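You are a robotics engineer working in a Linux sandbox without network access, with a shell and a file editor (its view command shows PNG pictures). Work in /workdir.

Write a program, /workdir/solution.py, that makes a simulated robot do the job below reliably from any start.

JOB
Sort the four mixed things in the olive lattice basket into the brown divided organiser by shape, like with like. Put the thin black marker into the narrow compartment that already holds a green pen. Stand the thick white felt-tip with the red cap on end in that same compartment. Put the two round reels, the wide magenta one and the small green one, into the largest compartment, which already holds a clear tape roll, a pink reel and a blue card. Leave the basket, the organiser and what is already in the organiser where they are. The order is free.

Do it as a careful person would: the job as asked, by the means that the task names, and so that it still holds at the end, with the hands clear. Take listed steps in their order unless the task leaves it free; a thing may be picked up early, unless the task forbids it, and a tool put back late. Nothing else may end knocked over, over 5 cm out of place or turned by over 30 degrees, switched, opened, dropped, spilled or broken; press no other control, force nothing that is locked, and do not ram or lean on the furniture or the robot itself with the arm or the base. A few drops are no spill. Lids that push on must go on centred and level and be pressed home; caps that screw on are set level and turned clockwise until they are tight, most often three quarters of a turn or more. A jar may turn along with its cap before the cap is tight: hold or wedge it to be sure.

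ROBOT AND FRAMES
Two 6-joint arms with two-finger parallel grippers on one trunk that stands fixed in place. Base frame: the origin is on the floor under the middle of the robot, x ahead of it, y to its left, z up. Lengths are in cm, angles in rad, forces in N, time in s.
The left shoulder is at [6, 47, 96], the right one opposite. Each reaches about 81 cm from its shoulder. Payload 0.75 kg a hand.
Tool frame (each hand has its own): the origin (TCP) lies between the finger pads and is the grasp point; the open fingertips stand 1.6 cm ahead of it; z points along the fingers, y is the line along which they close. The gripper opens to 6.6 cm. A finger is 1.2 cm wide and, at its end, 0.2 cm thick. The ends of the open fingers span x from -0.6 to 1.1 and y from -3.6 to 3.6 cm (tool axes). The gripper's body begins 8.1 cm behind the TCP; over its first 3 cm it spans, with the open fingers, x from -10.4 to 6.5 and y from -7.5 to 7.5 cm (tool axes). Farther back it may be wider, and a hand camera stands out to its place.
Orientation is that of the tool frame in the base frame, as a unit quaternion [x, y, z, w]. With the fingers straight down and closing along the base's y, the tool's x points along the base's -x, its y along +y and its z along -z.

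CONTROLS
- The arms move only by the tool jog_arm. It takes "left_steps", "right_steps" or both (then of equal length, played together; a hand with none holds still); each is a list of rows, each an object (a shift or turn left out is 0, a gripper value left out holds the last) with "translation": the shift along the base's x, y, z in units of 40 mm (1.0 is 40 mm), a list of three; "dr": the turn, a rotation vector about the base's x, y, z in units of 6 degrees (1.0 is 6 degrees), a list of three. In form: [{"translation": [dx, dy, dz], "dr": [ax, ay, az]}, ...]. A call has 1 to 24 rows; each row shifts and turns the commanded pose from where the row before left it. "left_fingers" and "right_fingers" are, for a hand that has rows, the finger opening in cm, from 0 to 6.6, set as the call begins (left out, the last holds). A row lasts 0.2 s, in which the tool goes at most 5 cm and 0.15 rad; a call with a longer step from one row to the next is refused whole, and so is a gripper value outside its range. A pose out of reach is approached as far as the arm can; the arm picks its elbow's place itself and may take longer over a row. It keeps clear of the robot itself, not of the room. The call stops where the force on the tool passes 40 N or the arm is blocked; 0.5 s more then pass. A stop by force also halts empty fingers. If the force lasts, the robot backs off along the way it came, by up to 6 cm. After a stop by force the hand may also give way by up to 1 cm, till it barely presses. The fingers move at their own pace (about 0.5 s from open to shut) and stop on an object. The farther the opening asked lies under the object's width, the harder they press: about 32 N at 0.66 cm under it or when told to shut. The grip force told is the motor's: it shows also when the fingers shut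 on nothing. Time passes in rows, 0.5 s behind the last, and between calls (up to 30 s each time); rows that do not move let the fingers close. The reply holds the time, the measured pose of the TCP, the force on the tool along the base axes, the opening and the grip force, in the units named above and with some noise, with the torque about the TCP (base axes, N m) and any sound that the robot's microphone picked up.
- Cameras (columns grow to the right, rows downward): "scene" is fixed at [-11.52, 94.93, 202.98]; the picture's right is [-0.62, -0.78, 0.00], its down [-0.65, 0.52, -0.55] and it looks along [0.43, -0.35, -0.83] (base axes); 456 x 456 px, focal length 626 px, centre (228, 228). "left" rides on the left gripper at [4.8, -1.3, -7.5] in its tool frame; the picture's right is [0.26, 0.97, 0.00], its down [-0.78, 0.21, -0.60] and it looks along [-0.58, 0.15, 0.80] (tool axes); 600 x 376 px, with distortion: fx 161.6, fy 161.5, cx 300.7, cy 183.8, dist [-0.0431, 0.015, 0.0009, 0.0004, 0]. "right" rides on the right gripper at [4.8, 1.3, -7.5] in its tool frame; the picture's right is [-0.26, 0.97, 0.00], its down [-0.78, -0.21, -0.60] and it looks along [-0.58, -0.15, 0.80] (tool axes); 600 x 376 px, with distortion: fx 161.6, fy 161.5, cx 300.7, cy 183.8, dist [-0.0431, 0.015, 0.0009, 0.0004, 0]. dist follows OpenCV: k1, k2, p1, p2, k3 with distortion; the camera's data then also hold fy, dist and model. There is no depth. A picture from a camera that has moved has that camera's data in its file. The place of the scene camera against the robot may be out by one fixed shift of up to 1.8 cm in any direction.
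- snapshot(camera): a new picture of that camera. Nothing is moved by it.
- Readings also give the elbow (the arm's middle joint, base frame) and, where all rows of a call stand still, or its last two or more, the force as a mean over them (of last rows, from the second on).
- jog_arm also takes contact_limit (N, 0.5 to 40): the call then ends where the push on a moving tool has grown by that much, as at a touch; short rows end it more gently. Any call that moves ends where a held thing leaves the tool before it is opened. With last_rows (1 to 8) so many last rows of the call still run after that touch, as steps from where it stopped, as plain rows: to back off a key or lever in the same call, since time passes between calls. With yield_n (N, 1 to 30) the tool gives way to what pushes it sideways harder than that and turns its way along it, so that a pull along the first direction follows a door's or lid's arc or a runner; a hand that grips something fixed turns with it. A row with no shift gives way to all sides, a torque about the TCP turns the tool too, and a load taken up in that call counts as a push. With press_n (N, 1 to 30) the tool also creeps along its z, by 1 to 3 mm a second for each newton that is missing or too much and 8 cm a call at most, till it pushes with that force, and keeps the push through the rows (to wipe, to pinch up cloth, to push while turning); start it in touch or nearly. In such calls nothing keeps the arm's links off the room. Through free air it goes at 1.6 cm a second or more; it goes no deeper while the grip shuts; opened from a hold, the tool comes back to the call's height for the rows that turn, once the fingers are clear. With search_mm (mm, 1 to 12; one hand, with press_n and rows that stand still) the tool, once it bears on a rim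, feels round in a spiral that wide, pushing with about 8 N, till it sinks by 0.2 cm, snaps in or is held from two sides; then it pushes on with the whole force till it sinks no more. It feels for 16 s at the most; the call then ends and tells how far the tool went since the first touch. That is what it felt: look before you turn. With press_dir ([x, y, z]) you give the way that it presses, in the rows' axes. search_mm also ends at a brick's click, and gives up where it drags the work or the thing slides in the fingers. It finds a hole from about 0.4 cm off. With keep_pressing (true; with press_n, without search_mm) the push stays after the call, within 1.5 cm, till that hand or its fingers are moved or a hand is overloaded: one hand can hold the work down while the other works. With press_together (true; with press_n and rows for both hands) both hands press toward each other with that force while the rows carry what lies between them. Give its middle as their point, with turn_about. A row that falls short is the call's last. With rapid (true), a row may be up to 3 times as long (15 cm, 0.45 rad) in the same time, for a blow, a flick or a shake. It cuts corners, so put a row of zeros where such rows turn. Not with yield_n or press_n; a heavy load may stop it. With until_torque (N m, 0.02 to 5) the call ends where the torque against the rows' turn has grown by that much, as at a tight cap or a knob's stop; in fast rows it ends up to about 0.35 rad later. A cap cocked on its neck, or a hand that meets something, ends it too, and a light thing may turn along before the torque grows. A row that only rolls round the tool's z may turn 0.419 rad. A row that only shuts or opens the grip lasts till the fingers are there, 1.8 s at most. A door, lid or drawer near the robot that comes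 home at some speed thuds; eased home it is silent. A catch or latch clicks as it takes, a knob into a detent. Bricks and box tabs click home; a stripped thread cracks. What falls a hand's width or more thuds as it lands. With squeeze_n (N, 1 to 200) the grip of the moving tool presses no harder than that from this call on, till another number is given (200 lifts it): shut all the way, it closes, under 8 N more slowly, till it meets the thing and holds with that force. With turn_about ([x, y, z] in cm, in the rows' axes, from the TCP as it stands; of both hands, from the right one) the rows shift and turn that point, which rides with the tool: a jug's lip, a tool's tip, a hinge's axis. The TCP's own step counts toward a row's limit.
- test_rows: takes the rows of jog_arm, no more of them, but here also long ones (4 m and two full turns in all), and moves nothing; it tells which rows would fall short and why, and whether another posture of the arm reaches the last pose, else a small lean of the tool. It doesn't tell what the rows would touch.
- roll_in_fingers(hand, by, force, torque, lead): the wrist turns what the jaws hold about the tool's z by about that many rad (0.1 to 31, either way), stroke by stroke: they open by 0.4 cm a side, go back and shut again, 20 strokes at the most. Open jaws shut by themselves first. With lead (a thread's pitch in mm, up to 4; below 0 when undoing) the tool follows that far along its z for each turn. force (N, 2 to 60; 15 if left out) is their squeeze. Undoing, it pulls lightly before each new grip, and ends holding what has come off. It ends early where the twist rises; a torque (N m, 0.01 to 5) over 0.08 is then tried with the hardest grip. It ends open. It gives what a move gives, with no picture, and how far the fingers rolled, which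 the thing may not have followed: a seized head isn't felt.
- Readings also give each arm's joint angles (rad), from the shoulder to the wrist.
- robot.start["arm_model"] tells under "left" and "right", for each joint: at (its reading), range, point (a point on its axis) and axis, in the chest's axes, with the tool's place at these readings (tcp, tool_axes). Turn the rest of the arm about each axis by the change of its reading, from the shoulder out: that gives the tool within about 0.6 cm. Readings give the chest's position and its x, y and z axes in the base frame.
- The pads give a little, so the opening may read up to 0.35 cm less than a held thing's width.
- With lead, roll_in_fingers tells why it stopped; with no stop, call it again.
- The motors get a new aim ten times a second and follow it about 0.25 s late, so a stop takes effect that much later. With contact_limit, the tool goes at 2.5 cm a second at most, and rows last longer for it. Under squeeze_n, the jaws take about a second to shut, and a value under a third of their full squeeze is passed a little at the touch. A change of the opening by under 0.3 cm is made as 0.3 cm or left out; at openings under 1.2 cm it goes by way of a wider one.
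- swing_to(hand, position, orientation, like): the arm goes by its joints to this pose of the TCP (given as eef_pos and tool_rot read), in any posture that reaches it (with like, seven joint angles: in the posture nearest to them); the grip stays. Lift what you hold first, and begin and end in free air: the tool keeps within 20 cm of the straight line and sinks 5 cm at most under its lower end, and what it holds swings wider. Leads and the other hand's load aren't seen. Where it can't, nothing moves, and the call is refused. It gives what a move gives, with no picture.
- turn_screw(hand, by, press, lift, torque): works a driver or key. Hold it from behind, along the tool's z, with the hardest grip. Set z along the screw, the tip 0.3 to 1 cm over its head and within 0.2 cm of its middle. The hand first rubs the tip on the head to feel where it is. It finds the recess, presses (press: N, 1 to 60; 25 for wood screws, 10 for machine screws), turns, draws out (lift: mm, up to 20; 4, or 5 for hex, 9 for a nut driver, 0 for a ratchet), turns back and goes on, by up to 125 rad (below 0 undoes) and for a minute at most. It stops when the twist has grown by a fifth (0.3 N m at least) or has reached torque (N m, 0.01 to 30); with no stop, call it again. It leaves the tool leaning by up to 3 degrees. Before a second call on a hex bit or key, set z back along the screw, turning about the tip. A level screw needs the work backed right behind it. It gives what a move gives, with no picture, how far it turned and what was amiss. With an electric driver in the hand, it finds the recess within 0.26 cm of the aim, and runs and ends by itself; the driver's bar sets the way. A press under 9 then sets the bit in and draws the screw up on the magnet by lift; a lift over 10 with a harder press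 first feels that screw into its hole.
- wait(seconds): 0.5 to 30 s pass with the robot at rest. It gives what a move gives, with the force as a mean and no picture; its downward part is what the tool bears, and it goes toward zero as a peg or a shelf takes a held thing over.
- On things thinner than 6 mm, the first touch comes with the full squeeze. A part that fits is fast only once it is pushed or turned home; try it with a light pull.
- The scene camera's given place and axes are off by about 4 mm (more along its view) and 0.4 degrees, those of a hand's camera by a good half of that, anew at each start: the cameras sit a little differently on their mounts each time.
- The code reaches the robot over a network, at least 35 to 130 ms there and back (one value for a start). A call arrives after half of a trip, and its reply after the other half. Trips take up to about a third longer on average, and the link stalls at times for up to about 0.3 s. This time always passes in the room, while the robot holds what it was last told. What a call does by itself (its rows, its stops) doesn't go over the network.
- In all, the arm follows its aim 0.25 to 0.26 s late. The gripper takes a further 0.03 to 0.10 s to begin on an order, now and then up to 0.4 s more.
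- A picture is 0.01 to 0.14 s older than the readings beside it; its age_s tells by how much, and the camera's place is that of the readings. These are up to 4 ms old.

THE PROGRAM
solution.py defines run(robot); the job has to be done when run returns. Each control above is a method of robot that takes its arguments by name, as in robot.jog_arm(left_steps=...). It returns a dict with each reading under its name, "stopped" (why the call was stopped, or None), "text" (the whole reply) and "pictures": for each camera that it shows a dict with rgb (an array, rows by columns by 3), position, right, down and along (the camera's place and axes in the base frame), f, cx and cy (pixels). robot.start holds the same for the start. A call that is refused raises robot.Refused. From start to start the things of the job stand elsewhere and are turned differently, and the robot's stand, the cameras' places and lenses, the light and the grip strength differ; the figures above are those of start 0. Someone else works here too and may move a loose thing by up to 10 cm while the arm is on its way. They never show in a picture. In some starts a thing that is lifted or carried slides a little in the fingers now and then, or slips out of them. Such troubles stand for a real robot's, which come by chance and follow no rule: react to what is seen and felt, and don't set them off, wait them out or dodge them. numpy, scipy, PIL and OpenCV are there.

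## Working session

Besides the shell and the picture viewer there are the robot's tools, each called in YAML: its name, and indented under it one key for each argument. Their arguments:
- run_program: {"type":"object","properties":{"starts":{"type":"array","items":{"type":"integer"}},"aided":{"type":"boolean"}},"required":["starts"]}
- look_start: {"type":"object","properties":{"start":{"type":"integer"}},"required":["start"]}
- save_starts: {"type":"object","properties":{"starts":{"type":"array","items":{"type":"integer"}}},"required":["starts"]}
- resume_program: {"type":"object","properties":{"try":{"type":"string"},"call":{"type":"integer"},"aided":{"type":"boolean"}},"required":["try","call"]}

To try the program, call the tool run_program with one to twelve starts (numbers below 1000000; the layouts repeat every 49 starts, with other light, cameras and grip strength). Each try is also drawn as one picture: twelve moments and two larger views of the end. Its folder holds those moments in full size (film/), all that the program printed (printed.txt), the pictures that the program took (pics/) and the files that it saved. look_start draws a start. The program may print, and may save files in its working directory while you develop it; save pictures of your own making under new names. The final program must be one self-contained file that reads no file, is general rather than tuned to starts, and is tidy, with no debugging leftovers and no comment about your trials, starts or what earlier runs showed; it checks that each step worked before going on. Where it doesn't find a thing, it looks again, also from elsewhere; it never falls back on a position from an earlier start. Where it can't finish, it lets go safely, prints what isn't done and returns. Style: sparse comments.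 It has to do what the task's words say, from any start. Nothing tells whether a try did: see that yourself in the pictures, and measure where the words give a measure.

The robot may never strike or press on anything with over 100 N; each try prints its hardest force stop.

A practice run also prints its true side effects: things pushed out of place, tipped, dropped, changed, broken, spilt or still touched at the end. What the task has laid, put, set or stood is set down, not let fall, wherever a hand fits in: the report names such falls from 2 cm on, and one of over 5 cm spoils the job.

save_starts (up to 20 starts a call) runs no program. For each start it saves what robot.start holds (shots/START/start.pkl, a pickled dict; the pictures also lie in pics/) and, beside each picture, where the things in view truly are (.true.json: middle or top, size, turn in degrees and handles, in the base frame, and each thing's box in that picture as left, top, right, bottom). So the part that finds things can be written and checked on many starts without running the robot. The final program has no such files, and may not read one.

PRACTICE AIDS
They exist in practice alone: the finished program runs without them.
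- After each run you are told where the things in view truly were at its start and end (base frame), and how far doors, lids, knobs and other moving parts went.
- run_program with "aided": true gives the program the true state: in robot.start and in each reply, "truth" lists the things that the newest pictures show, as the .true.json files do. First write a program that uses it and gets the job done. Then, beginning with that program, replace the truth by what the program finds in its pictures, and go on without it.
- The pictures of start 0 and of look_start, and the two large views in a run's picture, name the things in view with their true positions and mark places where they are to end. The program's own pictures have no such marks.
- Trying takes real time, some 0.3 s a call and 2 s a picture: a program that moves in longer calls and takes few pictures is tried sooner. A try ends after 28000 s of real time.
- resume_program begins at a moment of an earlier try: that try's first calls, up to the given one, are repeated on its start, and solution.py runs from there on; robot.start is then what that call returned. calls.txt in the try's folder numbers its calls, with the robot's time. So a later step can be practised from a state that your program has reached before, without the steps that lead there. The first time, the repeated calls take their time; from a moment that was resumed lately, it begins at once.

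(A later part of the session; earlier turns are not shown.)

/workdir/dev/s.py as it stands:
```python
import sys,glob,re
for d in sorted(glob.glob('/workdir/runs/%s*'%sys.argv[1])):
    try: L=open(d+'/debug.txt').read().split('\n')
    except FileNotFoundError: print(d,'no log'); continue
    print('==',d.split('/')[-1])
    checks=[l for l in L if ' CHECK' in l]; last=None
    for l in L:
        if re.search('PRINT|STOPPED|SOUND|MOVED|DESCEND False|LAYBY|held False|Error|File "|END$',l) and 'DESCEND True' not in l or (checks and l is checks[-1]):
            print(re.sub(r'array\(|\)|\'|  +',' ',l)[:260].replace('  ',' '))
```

run_program:
  starts: [172,175,140,150,149,155,167,46,170,21,45,33]
  aided: true

```text
start 172: the program ran to its end; ended at 638 s after 312 calls; force stops 0; side effects: none; picture: runs/026_start172/film.png
truly, at the start (base frame, cm): black marker middle [51.0, 10.0, 76.8], turned -90.0 degrees; marker pen middle [47.0, 10.0, 77.2], turned -90.0 degrees; magenta ribbon reel middle [41.7, 6.5, 77.1], turned -90.0 degrees; green thread reel middle [40.5, 12.0, 77.3], turned -90.0 degrees; narrow tape roll middle [34.2, -13.6, 80.6], turned -88.0 degrees; craft stick middle [31.9, -21.1, 80.6], turned 179.0 degrees; craft stick middle [32.2, -21.1, 80.6], turned 179.0 degrees; craft stick middle [32.5, -21.1, 80.6], turned 179.0 degrees; craft stick middle [32.8, -21.1, 80.6], turned 179.0 degrees; pink ribbon reel middle [34.2, -13.6, 80.2], turned -88.0 degrees; craft stick middle [32.0, -22.2, 80.6], turned 179.0 degrees; craft stick middle [32.6, -22.3, 80.6], turned 179.0 degrees; craft stick middle [32.9, -22.3, 80.7], turned 179.0 degrees; long stick offcut middle [39.9, -21.0, 81.7], turned 179.0 degrees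; craft stick middle [32.8, -23.5, 80.6], turned 179.0 degrees; pink ribbon middle [43.3, -13.1, 82.6], its own corners [[47.3, -17.4, 82.6], [47.7, -17.0, 82.6], [39.4, -8.7, 82.6], [38.9, -9.1, 82.6]], 100% lying open
truly, at the end (base frame, cm): black marker middle [48.4, -12.3, 80.4], turned -111.0 degrees; marker pen middle [48.2, -9.9, 83.3], turned -99.0 degrees; magenta ribbon reel middle [39.2, -12.8, 77.4], turned -45.0 degrees; green thread reel middle [39.4, -13.2, 79.2], turned 29.0 degrees; purple tape piece middle [41.9, -70.1, 76.4], turned -95.0 degrees; craft stick middle [32.0, -23.5, 80.6], turned 178.0 degrees; craft stick middle [32.2, -23.5, 80.6], turned 179.0 degrees; craft stick middle [32.5, -23.5, 80.6], turned 179.0 degrees; craft stick middle [32.8, -23.5, 80.6], turned 179.0 degrees; half stick middle [39.7, -23.9, 81.5], turned 179.0 degrees; craft stick middle [32.6, -22.3, 80.6], turned 179.0 degrees; craft stick middle [32.9, -22.3, 80.7], turned 179.0 degrees; cardboard offcut middle [43.8, -24.2, 81.9], turned -92.0 degrees; stick stub middle [40.8, -23.0, 81.2], turned 178.0 degrees; craft stick middle [32.8, -21.1, 80.6], turned 179.0 degrees; tape board middle [45.0, -74.0, 76.1], turned -90.0 degrees

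start 175: the program ran to its end; ended at 1175 s after 600 calls; force stops 0; side effects: basket was pushed out of place; basket was dropped, not set down; basket was to be left alone; magenta ribbon reel was let fall 3 cm into its place; picture: runs/026_start175/film.png
truly, at the start (base frame, cm): black marker middle [51.0, 15.0, 76.8], turned -90.0 degrees; organiser pen slot top [38.6, -2.8, 76.6], turned -86.0 degrees; marker pen middle [47.0, 15.0, 77.2], turned -90.0 degrees; magenta ribbon reel middle [41.7, 11.5, 77.1], turned -90.0 degrees; organiser big compartment top [38.9, -12.9, 76.6], turned -86.0 degrees; green thread reel middle [40.5, 17.0, 77.3], turned -90.0 degrees; olive lattice basket middle [45.0, 15.0, 78.3], turned -90.0 degrees; pink ribbon middle [38.1, -6.8, 82.6], its own corners [[42.4, -2.7, 82.6], [41.9, -2.3, 82.6], [33.9, -10.9, 82.6], [34.3, -11.3, 82.6]], 100% lying open; green pen middle [37.1, -3.6, 80.3], turned -179.0 degrees; narrow tape roll middle [38.9, -15.9, 80.6], turned 4.0 degrees; blue card sheet middle [42.4, -8.3, 80.9], its own corners [[41.1, -5.7, 76.6], [41.0, -10.7, 76.6], [43.7, -10.8, 85.2], [43.5, -5.8, 85.3]], 31% lying open; pink ribbon reel middle [38.9, -15.9, 80.2], turned 4.0 degrees; long stick offcut middle [46.2, -10.0, 81.7], turned -89.0 degrees; long stick offcut middle [46.2, -9.2, 81.5], turned -90.0 degrees; stick stub middle [46.1, -3.2, 81.4], turned 91.0 degrees; stick stub middle [47.0, -3.1, 81.4], turned 91.0 degrees
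truly, at the end (base frame, cm): black marker middle [39.1, -2.7, 79.6], turned 23.0 degrees; organiser pen slot top [38.5, -3.0, 76.6], turned -86.0 degrees; marker pen middle [34.7, -2.0, 83.3], turned 171.0 degrees; magenta ribbon reel middle [38.1, -12.0, 77.4], turned -43.0 degrees; organiser big compartment top [38.8, -13.0, 76.6], turned -86.0 degrees; green thread reel middle [41.2, -12.9, 79.1], turned -159.0 degrees; purple tape piece middle [41.9, -65.1, 76.4], turned -95.0 degrees; purple tape piece middle [42.1, -67.7, 76.4], turned -86.0 degrees; purple tape piece middle [41.8, -70.3, 76.4], turned -92.0 degrees; tape board middle [45.0, -69.0, 76.1], turned -90.0 degrees
Note: the black marker slipped out.
Note: the black marker is not to be found.
Note: the black marker is not to be found.
Note: the black marker is not to be found.
Note: the black marker is not to be found.
Note: the black marker is not to be found.
Note: the black marker is not to be found.
Note: the black marker is not to be found.
Note: the black marker is not to be found.
Not done: the black marker is not in its place.

start 140: the program ran to its end; ended at 817 s after 379 calls; force stops 0; side effects: none; picture: runs/026_start140/film.png
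truly, at the start (base frame, cm): black marker middle [51.0, 15.0, 76.8], turned -90.0 degrees; organiser pen slot top [48.2, -18.1, 76.6], turned 132.0 degrees; marker pen middle [47.0, 15.0, 77.2], turned -90.0 degrees; magenta ribbon reel middle [41.7, 11.5, 77.1], turned -90.0 degrees; organiser big compartment top [41.7, -10.3, 76.6], turned 132.0 degrees; green thread reel middle [40.5, 17.0, 77.3], turned -90.0 degrees; craft stick middle [32.3, -12.6, 80.7], turned 129.0 degrees; craft stick middle [32.1, -12.3, 80.6], turned 129.0 degrees; craft stick middle [32.8, -11.3, 80.6], turned 129.0 degrees; craft stick middle [32.6, -11.0, 80.6], turned 129.0 degrees; craft stick middle [33.0, -11.5, 80.6], turned 129.0 degrees; craft stick middle [33.1, -11.7, 80.6], turned 129.0 degrees; craft stick middle [31.3, -13.3, 80.6], turned 129.0 degrees; long stick offcut middle [37.8, -17.1, 81.7], turned 129.0 degrees; half stick middle [35.4, -18.8, 81.5], turned 129.0 degrees; long stick offcut middle [38.3, -17.7, 81.5], turned 129.0 degrees
truly, at the end (base frame, cm): black marker middle [49.6, -18.5, 80.3], turned -156.0 degrees; organiser pen slot top [48.3, -18.3, 76.6], turned 132.0 degrees; marker pen middle [51.9, -16.7, 83.4], turned 28.0 degrees; magenta ribbon reel middle [44.4, -11.8, 77.4], turned 30.0 degrees; organiser big compartment top [41.9, -10.5, 76.6], turned 132.0 degrees; green thread reel middle [44.1, -11.9, 79.2], turned -103.0 degrees; purple tape piece middle [41.9, -65.1, 76.4], turned -95.0 degrees; purple tape piece middle [42.1, -67.7, 76.4], turned -86.0 degrees; tape board middle [45.0, -69.0, 76.1], turned -90.0 degrees; cardboard offcut middle [38.0, -22.3, 81.9], turned -142.0 degrees; stick stub middle [40.4, -23.2, 81.2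], turned -52.0 degrees; stick stub middle [41.1, -22.7, 81.3], turned -51.0 degrees; stick stub middle [41.8, -22.0, 81.2], turned -48.0 degrees; half stick middle [35.6, -18.9, 81.5], turned 128.0 degrees; stick stub middle [36.9, -19.2, 81.2], turned 128.0 degrees; half stick middle [36.7, -18.8, 81.3], turned 128.0 degrees
Note: the basket seems to have been moved.

start 150: the program ran to its end; ended at 515 s after 280 calls; force stops 0; side effects: none; picture: runs/026_start150/film.png
truly, at the start (base frame, cm): black marker middle [46.0, 10.0, 76.8], turned -90.0 degrees; marker pen middle [42.0, 10.0, 77.2], turned -90.0 degrees; magenta ribbon reel middle [36.7, 6.5, 77.1], turned -90.0 degrees; organiser big compartment top [29.7, -16.5, 76.6], turned 173.0 degrees; green thread reel middle [35.5, 12.0, 77.3], turned -90.0 degrees; narrow tape roll middle [26.7, -15.9, 80.6], turned -97.0 degrees; pink ribbon middle [35.8, -16.8, 82.6], its own corners [[39.1, -21.8, 82.6], [39.5, -21.4, 82.6], [32.6, -11.9, 82.6], [32.1, -12.3, 82.6]], 100% lying open; pink ribbon reel middle [26.7, -15.9, 80.2], turned -97.0 degrees; olive lattice basket middle [40.0, 10.0, 78.3], turned -90.0 degrees; blue card sheet middle [33.5, -20.8, 80.9], its own corners [[36.3, -19.9, 76.6], [31.4, -18.8, 76.6], [30.8, -21.7, 85.1], [35.7, -22.4, 85.2]], 42% lying open; long stick offcut middle [31.2, -24.2, 81.7], turned 170.0 degrees; craft stick middle [24.1, -23.1, 80.6], turned 170.0 degrees; craft stick middle [23.8, -23.1, 80.6], turned 170.0 degrees; craft stick middle [23.5, -23.0, 80.6], turned 170.0 degrees; craft stick middle [23.2, -23.0, 80.6], turned 170.0 degrees; long stick offcut middle [32.0, -24.3, 81.5], turned 170.0 degrees
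truly, at the end (base frame, cm): black marker middle [40.9, -17.3, 80.3], turned -112.0 degrees; marker pen middle [41.1, -14.6, 83.3], turned 80.0 degrees; magenta ribbon reel middle [32.2, -15.9, 77.4], turned 51.0 degrees; organiser big compartment top [29.7, -16.5, 76.6], turned 173.0 degrees; green thread reel middle [32.1, -15.5, 79.2], turned 66.0 degrees; cardboard offcut middle [34.6, -28.0, 81.9], turned -101.0 degrees; half stick middle [30.5, -27.0, 81.5], turned 170.0 degrees; half stick middle [30.8, -26.1, 81.4], turned 170.0 degrees; half stick middle [31.3, -26.2, 81.3], turned 169.0 degrees; stick stub middle [31.7, -26.3, 81.2], turned 169.0 degrees; purple tape piece middle [36.9, -70.1, 76.4], turned -95.0 degrees; stick stub middle [37.0, -27.1, 81.2], turned -11.0 degrees; half stick middle [31.5, -25.2, 81.3], turned 170.0 degrees; half stick middle [32.2, -25.4, 81.0], turned 170.0 degrees; craft stick middle [23.8, -25.5, 80.6], turned 170.0 degrees; craft stick middle [23.5, -25.4, 80.6], turned 170.0 degrees

start 149: the program ran to its end; ended at 888 s after 447 calls; force stops 0; side effects: none; picture: runs/026_start149/film.png
truly, at the start (base frame, cm): black marker middle [51.0, 15.0, 76.8], turned -90.0 degrees; organiser pen slot top [50.1, -16.8, 76.6], turned 107.0 degrees; marker pen middle [47.0, 15.0, 77.2], turned -90.0 degrees; magenta ribbon reel middle [41.7, 11.5, 77.1], turned -90.0 degrees; organiser big compartment top [47.5, -7.0, 76.6], turned 107.0 degrees; green thread reel middle [40.5, 17.0, 77.3], turned -90.0 degrees; half stick middle [38.2, -12.0, 81.5], turned 103.0 degrees; half stick middle [39.2, -11.9, 81.4], turned 104.0 degrees; half stick middle [39.3, -12.4, 81.3], turned 103.0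 degrees; long stick offcut middle [41.1, -11.5, 81.7], turned 104.0 degrees; stick stub middle [39.4, -12.9, 81.2], turned 103.0 degrees; cardboard offcut middle [39.0, -16.1, 81.9], turned -167.0 degrees; half stick middle [40.3, -12.2, 81.3], turned 104.0 degrees; long stick offcut middle [41.3, -12.3, 81.5], turned 104.0 degrees; craft stick middle [36.9, -5.3, 80.6], turned 103.0 degrees; craft stick middle [36.8, -5.0, 80.6], turned 103.0 degrees
truly, at the end (base frame, cm): black marker middle [51.7, -17.6, 80.3], turned 176.0 degrees; organiser pen slot top [50.4, -17.0, 76.6], turned 107.0 degrees; marker pen middle [54.0, -16.8, 83.4], turned 6.0 degrees; magenta ribbon reel middle [49.0, -8.5, 77.4], turned 75.0 degrees; organiser big compartment top [47.8, -7.3, 76.6], turned 107.0 degrees; green thread reel middle [50.0, -7.7, 79.2], turned 48.0 degrees; purple tape piece middle [41.9, -65.1, 76.4], turned -95.0 degrees; purple tape piece middle [42.1, -67.7, 76.4], turned -86.0 degrees; tape board middle [45.0, -69.0, 76.1], turned -90.0 degrees
Note: the basket seems to have been moved.

start 155: the program ran to its end; ended at 599 s after 307 calls; force stops 0; side effects: none; picture: runs/026_start155/film.png
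truly, at the start (base frame, cm): black marker middle [46.0, 15.0, 76.8], turned -90.0 degrees; organiser pen slot top [40.5, -5.0, 76.6], turned -70.0 degrees; marker pen middle [42.0, 15.0, 77.2], turned -90.0 degrees; magenta ribbon reel middle [36.7, 11.5, 77.1], turned -90.0 degrees; organiser big compartment top [43.5, -14.7, 76.6], turned -70.0 degrees; green thread reel middle [35.5, 17.0, 77.3], turned -90.0 degrees; olive lattice basket middle [40.0, 15.0, 78.3], turned -90.0 degrees; pink ribbon middle [41.1, -9.0, 82.6], its own corners [[44.0, -3.9, 82.6], [43.5, -3.7, 82.6], [38.1, -14.1, 82.6], [38.7, -14.4, 82.6]], 100% lying open; green pen middle [39.3, -6.3, 80.3], turned -163.0 degrees; blue card sheet middle [45.6, -9.3, 80.9], its own corners [[43.6, -7.2, 76.6], [44.9, -12.1, 76.6], [47.5, -11.4, 85.2], [46.0, -6.7, 85.3]], 40% lying open; narrow tape roll middle [44.3, -17.6, 80.6], turned 20.0 degrees; pink ribbon reel middle [44.3, -17.6, 80.2], turned 20.0 degrees; stick stub middle [48.9, -3.7, 81.3], turned 107.0 degrees; stick stub middle [47.9, -4.0, 81.2], turned 110.0 degrees; stick stub middle [49.7, -3.4, 81.2], turned 105.0 degrees; long stick offcut middle [49.7, -9.9, 81.7], turned -74.0 degrees
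truly, at the end (base frame, cm): black marker middle [39.9, -5.3, 80.2], turned 64.0 degrees; organiser pen slot top [40.5, -4.9, 76.6], turned -71.0 degrees; marker pen middle [36.6, -4.9, 83.3], turned -179.0 degrees; magenta ribbon reel middle [42.1, -12.9, 77.4], turned 163.0 degrees; organiser big compartment top [43.4, -14.6, 76.6], turned -71.0 degrees; green thread reel middle [42.7, -12.7, 79.2], turned 139.0 degrees; purple tape piece middle [36.9, -65.1, 76.4], turned -95.0 degrees; purple tape piece middle [37.1, -67.7, 76.4], turned -86.0 degrees; stick stand with bows middle [51.0, 54.0, 81.9], turned -90.0 degrees; purple tape piece middle [36.8, -70.3, 76.4], turned -92.0 degrees; tape board middle [40.0, -69.0, 76.1], turned -90.0 degrees; purple tape piece middle [37.0, -72.9, 76.4], turned -83.0 degrees; pink-lined stick pot middle [61.0, 52.0, 80.6], turned -90.0 degrees; craft stick middle [34.5, -81.5, 76.1], turned -52.0 degrees
Note: the green reel seems to have been moved.

start 167: the program ran to its end; ended at 751 s after 370 calls; force stops 0; side effects: none; picture: runs/026_start167/film.png
truly, at the start (base frame, cm): black marker middle [51.0, 15.0, 76.8], turned -90.0 degrees; organiser pen slot top [46.4, -8.0, 76.6], turned -120.0 degrees; marker pen middle [47.0, 15.0, 77.2], turned -90.0 degrees; magenta ribbon reel middle [41.7, 11.5, 77.1], turned -90.0 degrees; organiser big compartment top [41.0, -16.5, 76.6], turned -120.0 degrees; green thread reel middle [40.5, 17.0, 77.3], turned -90.0 degrees; pink ribbon middle [43.8, -11.0, 82.6], its own corners [[49.5, -9.9, 82.6], [49.4, -9.4, 82.6], [38.0, -12.1, 82.6], [38.1, -12.6, 82.6]], 100% lying open; green pen middle [44.7, -7.8, 80.3], turned 147.0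 degrees; narrow tape roll middle [39.3, -19.0, 80.6], turned -30.0 degrees; pink ribbon reel middle [39.3, -19.0, 80.2], turned -30.0 degrees; blue card sheet middle [46.5, -14.6, 80.9], its own corners [[46.8, -11.7, 76.6], [43.9, -15.9, 76.6], [46.1, -17.5, 85.2], [48.7, -13.2, 85.3]], 40% lying open; long stick offcut middle [48.7, -18.1, 81.7], turned -123.0 degrees; long stick offcut middle [49.1, -17.5, 81.5], turned -123.0 degrees; brown desk organiser middle [45.2, -16.5, 79.3], turned -120.0 degrees; half stick middle [50.2, -17.6, 81.0], turned -123.0 degrees; stick stub middle [52.9, -13.4, 81.3], turned 57.0 degrees
truly, at the end (base frame, cm): black marker middle [46.0, -6.3, 80.3], turned -43.0 degrees; organiser pen slot top [46.4, -7.9, 76.6], turned -120.0 degrees; marker pen middle [43.6, -5.7, 83.3], turned 150.0 degrees; magenta ribbon reel middle [41.4, -14.4, 77.4], turned 136.0 degrees; organiser big compartment top [41.0, -16.4, 76.6], turned -120.0 degrees; green thread reel middle [41.7, -14.7, 79.2], turned 167.0 degrees; purple tape piece middle [41.9, -65.1, 76.4], turned -95.0 degrees; purple tape piece middle [42.1, -67.7, 76.4], turned -86.0 degrees; purple tape piece middle [41.8, -70.3, 76.4], turned -92.0 degrees; tape board middle [45.0, -69.0, 76.1], turned -90.0 degrees; purple tape piece middle [42.0, -72.9, 76.4], turned -83.0 degrees; craft stick middle [44.9, -24.2, 80.6], turned -123.0 degrees; craft stick middle [46.0, -24.7, 80.7], turned -123.0 degrees; craft stick middle [47.0, -25.4, 80.6], turned -124.0 degrees

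start 46: the program ran to its end; ended at 786 s after 397 calls; force stops 0; side effects: none; picture: runs/026_start46/film.png
truly, at the start (base frame, cm): black marker middle [51.0, 15.0, 76.8], turned -90.0 degrees; marker pen middle [47.0, 15.0, 77.2], turned -90.0 degrees; magenta ribbon reel middle [41.7, 11.5, 77.1], turned -90.0 degrees; organiser big compartment top [38.0, -15.2, 76.6], turned -153.0 degrees; green thread reel middle [40.5, 17.0, 77.3], turned -90.0 degrees; narrow tape roll middle [35.2, -16.4, 80.6], turned -63.0 degrees; pink ribbon middle [43.3, -12.1, 82.6], its own corners [[48.7, -14.3, 82.6], [48.9, -13.7, 82.6], [37.8, -9.8, 82.6], [37.6, -10.4, 82.6]], 100% lying open; pink ribbon reel middle [35.2, -16.4, 80.2], turned -63.0 degrees; long stick offcut middle [43.6, -20.7, 81.7], turned -156.0 degrees; craft stick middle [37.1, -23.8, 80.6], turned -156.0 degrees; blue card sheet middle [43.6, -16.6, 80.9], its own corners [[45.4, -14.3, 76.6], [40.8, -16.2, 76.6], [41.8, -18.8, 85.1], [46.3, -16.7, 85.3]], 39% lying open; long stick offcut middle [44.3, -20.4, 81.5], turned -156.0 degrees; craft stick middle [37.5, -25.0, 80.6], turned -156.0 degrees; craft stick middle [37.7, -24.9, 80.7], turned -156.0 degrees; craft stick middle [38.2, -26.0, 80.6], turned -156.0 degrees; half stick middle [44.3, -22.6, 81.4], turned -156.0 degrees
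truly, at the end (base frame, cm): black marker middle [47.0, -8.6, 80.4], turned -81.0 degrees; marker pen middle [45.4, -6.9, 83.3], turned 121.0 degrees; magenta ribbon reel middle [39.5, -12.9, 77.4], turned -63.0 degrees; organiser big compartment top [37.7, -14.9, 76.6], turned -151.0 degrees; green thread reel middle [39.4, -13.4, 79.2], turned 116.0 degrees; purple tape piece middle [41.9, -65.1, 76.4], turned -95.0 degrees; purple tape piece middle [42.1, -67.7, 76.4], turned -86.0 degrees; craft stick middle [38.1, -25.7, 80.6], turned -155.0 degrees; purple tape piece middle [41.8, -70.3, 76.4], turned -92.0 degrees; craft stick middle [37.7, -24.6, 80.7], turned -154.0 degrees; tape board middle [45.0, -69.0, 76.1], turned -90.0 degrees; craft stick middle [37.0, -23.6, 80.6], turned -155.0 degrees; purple tape piece middle [42.0, -72.9, 76.4], turned -83.0 degrees; half stick middle [44.5, -23.0, 81.5], turned -154.0 degrees; long stick offcut middle [43.4, -20.3, 81.7], turned -155.0 degrees

start 170: the program ran to its end; ended at 521 s after 319 calls; force stops 0; side effects: none; picture: runs/026_start170/film.png
truly, at the start (base frame, cm): black marker middle [60.8, 60.8, 76.8], turned -45.0 degrees; organiser pen slot top [66.5, 27.8, 76.6], turned -51.0 degrees; marker pen middle [58.0, 58.0, 77.2], turned -45.0 degrees; magenta ribbon reel middle [56.7, 51.8, 77.1], turned -45.0 degrees; organiser big compartment top [72.4, 19.6, 76.6], turned -51.0 degrees; green thread reel middle [52.0, 54.8, 77.3], turned -45.0 degrees; olive lattice basket middle [56.5, 56.6, 78.3], turned -45.0 degrees; green pen middle [65.7, 26.2, 80.3], turned -144.0 degrees
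truly, at the end (base frame, cm): black marker middle [66.2, 27.7, 80.3], turned 91.0 degrees; organiser pen slot top [66.4, 28.0, 76.6], turned -52.0 degrees; marker pen middle [62.6, 26.8, 83.3], turned -163.0 degrees; magenta ribbon reel middle [71.2, 20.4, 77.4], turned -169.0 degrees; organiser big compartment top [72.3, 19.9, 76.6], turned -52.0 degrees; green thread reel middle [72.8, 21.2, 79.2], turned -175.0 degrees; olive lattice basket middle [56.5, 56.5, 78.3], turned -45.0 degrees

start 21: the program ran to its end; ended at 490 s after 296 calls; force stops 0; side effects: none; picture: runs/026_start21/film.png
truly, at the start (base frame, cm): black marker middle [60.8, -60.8, 76.8], turned -135.0 degrees; organiser pen slot top [47.2, -73.2, 76.6], turned -176.0 degrees; marker pen middle [58.0, -58.0, 77.2], turned -135.0 degrees; magenta ribbon reel middle [51.8, -56.7, 77.1], turned -135.0 degrees; green thread reel middle [54.8, -52.0, 77.3], turned -135.0 degrees; craft stick middle [32.8, -82.4, 80.6], turned -179.0 degrees; craft stick middle [33.0, -81.2, 80.6], turned -179.0 degrees; craft stick middle [33.1, -82.4, 80.7], turned -179.0 degrees; craft stick middle [33.1, -83.6, 80.6], turned -179.0 degrees; narrow tape roll middle [34.1, -73.6, 80.6], turned -86.0 degrees; pink ribbon reel middle [34.1, -73.6, 80.2], turned -86.0 degrees; long stick offcut middle [40.1, -80.8, 81.7], turned -179.0 degrees; half stick middle [40.0, -83.8, 81.5], turned -179.0 degrees; long stick offcut middle [40.9, -80.8, 81.5], turned -179.0 degrees; stick stub middle [41.0, -82.8, 81.2], turned -180.0 degrees; half stick middle [41.4, -81.8, 81.0], turned -179.0 degrees
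truly, at the end (base frame, cm): black marker middle [47.5, -72.5, 80.3], turned 91.0 degrees; marker pen middle [47.8, -69.7, 83.4], turned 81.0 degrees; magenta ribbon reel middle [39.0, -72.7, 77.4], turned 170.0 degrees; green thread reel middle [39.1, -73.0, 79.2], turned 47.0 degrees; narrow tape roll middle [34.1, -73.6, 80.6], turned -86.0 degrees; pink ribbon reel middle [34.1, -73.6, 80.2], turned -86.0 degrees; pink ribbon middle [43.2, -72.8, 82.6], its own corners [[47.4, -77.0, 82.6], [47.8, -76.5, 82.6], [39.1, -68.6, 82.6], [38.7, -69.0, 82.6]], 100% lying open; green pen middle [46.3, -71.8, 80.3], turned 91.0 degrees; blue card sheet middle [41.8, -77.1, 80.9], its own corners [[44.3, -75.7, 76.6], [39.3, -75.6, 76.6], [39.2, -78.4, 85.2], [44.2, -78.1, 85.3]], 42% lying open; craft stick middle [33.0, -81.2, 80.6], turned -179.0 degrees; brown desk organiser middle [39.5, -77.0, 79.3], turned -176.0 degrees; long stick offcut middle [40.1, -80.8, 81.7], turned -179.0 degrees; craft stick middle [32.8, -82.4, 80.6], turned -179.0 degrees; craft stick middle [33.1, -82.4, 80.7], turned -179.0 degrees; long stick offcut middle [40.9, -80.8, 81.5], turned -179.0 degrees; craft stick middle [33.1, -83.6, 80.6], turned -179.0 degrees
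Note: the green reel seems to have been moved.

start 45: the program ran to its end; ended at 524 s after 316 calls; force stops 0; side effects: none; picture: runs/026_start45/film.png
truly, at the start (base frame, cm): black marker middle [53.7, 67.9, 76.8], turned -45.0 degrees; organiser pen slot top [60.7, 47.6, 76.6], turned -96.0 degrees; marker pen middle [50.9, 65.1, 77.2], turned -45.0 degrees; magenta ribbon reel middle [49.6, 58.9, 77.1], turned -45.0 degrees; organiser big compartment top [59.2, 37.7, 76.6], turned -96.0 degrees; green thread reel middle [44.9, 61.9, 77.3], turned -45.0 degrees; narrow tape roll middle [58.7, 34.6, 80.6], turned -6.0 degrees; pink ribbon middle [59.5, 43.8, 82.6], its own corners [[64.4, 47.1, 82.6], [64.0, 47.6, 82.6], [54.7, 40.5, 82.6], [55.0, 40.0, 82.6]], 100% lying open; pink ribbon reel middle [58.7, 34.7, 80.2], turned -6.0 degrees
truly, at the end (base frame, cm): black marker middle [61.7, 48.5, 80.5], turned 44.0 degrees; organiser pen slot top [60.7, 47.6, 76.6], turned -96.0 degrees; marker pen middle [57.1, 48.9, 83.3], turned 179.0 degrees; magenta ribbon reel middle [58.7, 39.2, 77.4], turned 113.0 degrees; organiser big compartment top [59.2, 37.7, 76.6], turned -96.0 degrees; green thread reel middle [59.1, 39.3, 79.2], turned -67.0 degrees; olive lattice basket middle [49.1, 63.2, 78.3], turned -44.0 degrees; pink ribbon middle [59.5, 43.8, 82.6], its own corners [[64.4, 47.1, 82.6], [64.0, 47.6, 82.6], [54.7, 40.5, 82.6], [55.0, 40.0, 82.6]], 100% lying open; green pen middle [59.1, 47.0, 80.3], turned 171.0 degrees

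start 33: the program ran to its end; ended at 656 s after 329 calls; force stops 0; side effects: none; picture: runs/026_start33/film.png
truly, at the start (base frame, cm): black marker middle [46.0, 15.0, 76.8], turned -90.0 degrees; organiser pen slot top [43.7, -5.7, 76.6], turned -179.0 degrees; marker pen middle [42.0, 15.0, 77.2], turned -90.0 degrees; magenta ribbon reel middle [36.7, 11.5, 77.1], turned -90.0 degrees; organiser big compartment top [33.6, -5.4, 76.6], turned -179.0 degrees; green thread reel middle [35.5, 17.0, 77.3], turned -90.0 degrees; pink ribbon middle [39.7, -5.0, 82.6], its own corners [[43.6, -9.4, 82.6], [44.0, -9.0, 82.6], [35.9, -0.5, 82.6], [35.4, -0.9, 82.6]], 100% lying open; long stick offcut middle [36.1, -12.8, 81.7], turned 177.0 degrees; long stick offcut middle [36.9, -12.9, 81.5], turned 177.0 degrees; blue card sheet middle [38.0, -9.2, 80.9], its own corners [[40.6, -7.9, 76.6], [35.6, -7.5, 76.6], [35.4, -10.4, 85.1], [40.4, -10.5, 85.2]], 38% lying open; narrow tape roll middle [30.6, -5.2, 80.6], turned -89.0 degrees; half stick middle [36.5, -13.8, 81.3], turned 177.0 degrees; pink ribbon reel middle [30.6, -5.2, 80.2], turned -89.0 degrees; half stick middle [36.0, -14.8, 81.4], turned 177.0 degrees; half stick middle [36.5, -14.8, 81.3], turned 177.0 degrees; half stick middle [37.3, -13.9, 81.0], turned 177.0 degrees
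truly, at the end (base frame, cm): black marker middle [44.3, -4.7, 80.4], turned -93.0 degrees; marker pen middle [44.8, -2.0, 83.4], turned -94.0 degrees; magenta ribbon reel middle [35.5, -4.5, 77.4], turned 44.0 degrees; organiser big compartment top [33.8, -5.4, 76.6], turned -179.0 degrees; green thread reel middle [35.3, -4.9, 79.2], turned -45.0 degrees; purple tape piece middle [36.9, -65.1, 76.4], turned -95.0 degrees; purple tape piece middle [37.1, -67.7, 76.4], turned -86.0 degrees; purple tape piece middle [36.8, -70.3, 76.4], turned -92.0 degrees; tape board middle [40.0, -69.0, 76.1], turned -90.0 degrees; purple tape piece middle [37.0, -72.9, 76.4], turned -83.0 degrees; craft stick middle [34.5, -81.5, 76.1], turned -52.0 degrees
```

```bash
cd /workdir && python dev/s.py 026 | cut -c1-150 | grep -v "held False" | head -120
```

```text
== 026_start140
 30 c12 LAYBY 5.3 [35.13 5.38 78.66] 15.3s
 70 c25 MOVED olive lattice basket [-0.3 -0.7 0. ]
 70 c25 LAYBY 3.4 [35.08 3.36 78.61] 6.1s
 216 c103 LAYBY 1.9 [35.16 0.72 78.55] 15.6s
 256 c117 LAYBY 1.7 [35.25 0.65 78.46] 9.9s
 407 c197 LAYBY 4.4 [30.88 6.33 78.3 ] 8.2s
 441 c213 LAYBY 4.3 [30.9 6.4 78.12] 6.8s
 566 c282 MOVED organiser big compartment [ 0.2 -0.2 0. ]
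 566 c282 MOVED green pen [ 0.2 -0.1 0. ]
 566 c282 MOVED blue card sheet [-0.4 0.4 0. ]
 566 c282 MOVED narrow tape roll [0.2 0. 0. ]
 580 c286 LAYBY 2.8 [36.62 3. 77.97] 42.8s
 626 c297 MOVED olive lattice basket [-0.6 0. 0. ]
 626 c297 LAYBY 2.8 [36.73 2.99 78.05] 39.5s
 700 c317 PRINT Note: the basket seems to have been moved.
 809 c377 CHECK [( magenta , ( [-2.64, -0.99, 0.8 ] , yaw , -102.0, tilt , 0 , ( green , ( [-2.51, -0.7 , 2.6 ] , yaw , 125.0, tilt , 0 , ( red , ( [-
 817 c379 END
== 026_start149
 30 c12 LAYBY 5.4 [33.15 3.44 78.66] 13.9s
 69 c26 LAYBY 4.2 [33.09 3.36 78.54] 3.8s
 130 c53 MOVED organiser big compartment [ 0.3 -0.3 0. ]
 140 c56 MOVED blue card sheet [0. 0.6 0. ]
 140 c56 MOVED narrow tape roll [ 0.2 -0.2 0. ]
 200 c100 LAYBY 2.5 [32.68 5.01 78.55] 16.9s
 239 c113 LAYBY 1.8 [32.38 4.99 78.47] 12.3s
 372 c182 LAYBY 21.1 [44.48 16.56 78.6 ] 11.2s
 407 c198 LAYBY 23.0 [42.48 14.53 78.68] 11.3s
 436 c207 LAYBY 9.6 [35.81 3. 78.48] 10.7s
 467 c220 LAYBY 7.2 [35.72 2.97 78.44] 9.0s
 515 c238 PRINT Note: the basket seems to have been moved.
 599 c295 DESCEND False
 599 c296 MOVED green pen [-1.4 0.2 -0.7]
 679 c352 LAYBY 2.5 [36.09 3. 78.15] 28.9s
 729 c366 MOVED olive lattice basket [-0.6 -0.1 0. ]
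 729 c366 LAYBY 1.5 [36.15 3. 78.19] 24.4s
 881 c446 CHECK [( magenta , ( [-1.5, -0.8, 0.8] , yaw , -32.0, tilt , 0 , ( green , ( [-1.03, -1.99, 2.6 ] , yaw , -59.0, tilt , 0 , ( red , ( [-10.9
 888 c447 END
== 026_start150
 271 c148 MOVED olive lattice basket [ 0. -0.2 0. ]
 353 c199 LAYBY 3.5 [37.55 8.48 78.45] 12.8s
 388 c213 MOVED olive lattice basket [-0.5 0. 0. ]
 388 c213 LAYBY 3.1 [37.44 8.28 78.47] 8.7s
 456 c243 MOVED olive lattice basket [ 0.5 -0.7 0. ]
 508 c279 CHECK [( magenta , ( [-2.41, -0.9 , 0.8 ] , yaw , -122.0, tilt , 0 , ( green , ( [-2.26, -1.29, 2.6 ] , yaw , -107.0, tilt , 0 , ( red , ( [
 515 c280 END
== 026_start155
 28 c11 LAYBY 4.6 [37.11 3.2 78.66] 12.8s
 76 c26 MOVED olive lattice basket [-0.1 -0.2 0. ]
 83 c28 DESCEND False
 146 c75 LAYBY 2.0 [36.96 1.32 78.55] 17.3s
 183 c89 LAYBY 1.7 [37.23 2.89 78.83] 8.8s
 227 c104 PRINT Note: the green reel seems to have been moved.
 238 c109 LAYBY 2.4 [39. 2.78 78.67] 16.0s
 285 c125 LAYBY 2.3 [38.98 2.75 78.57] 9.4s
 441 c212 MOVED olive lattice basket [ 0.2 -0.1 0. ]
 531 c267 MOVED olive lattice basket [-0.8 -0.1 0. ]
 590 c305 CHECK [( magenta , ( [-2.03, -0.68, 0.8 ] , yaw , -126.0, tilt , 0 , ( green , ( [-2.02, -0.04, 2.6 ] , yaw , -150.0, tilt , 0 , ( red , ( [
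 599 c307 END
== 026_start167
 29 c11 LAYBY 5.2 [42.6 1.97 78.66] 14.1s
 69 c25 MOVED olive lattice basket [ 0. -0.5 0. ]
 69 c25 LAYBY 5.5 [42.7 0.07 78.68] 4.2s
 204 c97 LAYBY 2.1 [38.97 0.68 78.55] 12.1s
 234 c109 LAYBY 1.8 [38.91 0.63 78.69] 7.0s
 359 c177 LAYBY 5.0 [41.98 1. 78.45] 4.8s
 387 c191 MOVED olive lattice basket [0.4 0.1 0. ]
 387 c191 LAYBY 5.0 [42.12 0.96 78.26] 3.2s
 540 c274 LAYBY 2.8 [38.76 1.81 77.97] 32.4s
 589 c288 MOVED olive lattice basket [-0.2 -0.2 0. ]
 589 c288 LAYBY 2.4 [38.74 1.83 77.95] 29.2s
 742 c368 CHECK [( magenta , ( [-1.93, -0.65, 0.8 ] , yaw , -104.0, tilt , 0 , ( green , ( [-1.82, -0.24, 2.6 ] , yaw , -73.0, tilt , 0 , ( red , ( [-
 751 c370 END
== 026_start170
 23 c10 LAYBY 12.8 [61.78 37.54 78.66] 16.7s
 114 c58 MOVED organiser big compartment [0. 0.2 0. ]
 114 c58 MOVED green pen [ 1.2 1.2 -0.9]
 114 c58 MOVED pink ribbon [-0.1 0.4 0. ]
 114 c58 MOVED blue card sheet [0. 0.2 0. ]
 136 c72 LAYBY 10.0 [54.72 51.15 78.85] 21.8s
 218 c111 DESCEND False
 261 c146 DESCEND False
 512 c317 MOVED blue card sheet [ 0.3 -0.4 0. ]
 512 c317 CHECK [( magenta , ( [-1.07, -0.56, 0.8 ] , yaw , -117.0, tilt , 0 , ( green , ( [-0.72, 1.19, 2.6 ] , yaw , -123.0, tilt , 0 , ( red , ( [-
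 521 c319 END
== 026_start172
 30 c12 LAYBY 4.2 [35.1 -3.18 78.66] 11.9s
 70 c23 LAYBY 5.5 [39.03 -1.07 78.62] 2.6s
 201 c99 LAYBY 2.1 [36.68 -0.98 78.55] 10.6s
 237 c114 LAYBY 2.2 [36.89 -0.98 78.5 ] 6.2s
 350 c172 LAYBY 5.3 [42.48 9.44 78.6 ] 1.3s
 460 c235 LAYBY 3.4 [38.44 -2.07 78.12] 25.4s
 508 c250 MOVED olive lattice basket [-0.9 0.3 0. ]
 508 c250 LAYBY 3.3 [38.39 -2.05 78.11] 17.1s
 631 c311 CHECK [( magenta , ( [-2.03, -0.73, 0.8 ] , yaw , 133.0, tilt , 0 , ( green , ( [-2.21, -0.32, 2.6 ] , yaw , -153.0, tilt , 0 , ( red , ( [-
 638 c312 END
== 026_start175
 29 c11 LAYBY 5.2 [31.13 5.34 78.66] 12.9s
 353 c198 MOVED olive lattice basket [-1.4 0. 0. ]
 415 c241 MOVED green pen [ 0.2 -0.3 -0.1]
 431 c247 CHECK [( magenta , ( [-1.05, -0.63, 0.8 ] , yaw , 43.0, tilt , 0 , ( green , ( [0.07, 2.4 , 2.5 ] , yaw , -73.0, tilt , 19 , ( red , ( [-11.
 457 c263 PRINT Note: the black marker slipped out.
 465 c266 SOUND [ heard: thud ]
 465 c267 MOVED olive lattice basket [ 0.1 -2.1 0. ]
 469 c269 MOVED pink ribbon [-0.1 -0.2 0. ]
 486 c276 MOVED narrow tape roll [-0.1 -0.2 0. ]
 556 c310 PRINT Note: the black marker is not to be found.
 643 c351 PRINT Note: the black marker is not to be found.
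 731 c392 PRINT Note: the black marker is not to be found.
 818 c433 PRINT Note: the black marker is not to be found.
 907 c475 PRINT Note: the black marker is not to be found.
 994 c516 PRINT Note: the black marker is not to be found.
 1080 c557 PRINT Note: the black marker is not to be found.
 1168 c598 PRINT Note: the black marker is not to be found.
 1176 c600 PRINT Not done: the black marker is not in its place.
 1176 c600 END
== 026_start21
 61 c25 MOVED olive lattice basket [-0.4 -0.2 0. ]
 136 c76 PRINT Note: the green reel seems to have been moved.
 312 c185 LAYBY 3.2 [ 54.53 -58.31 78.42] 1.9s
```

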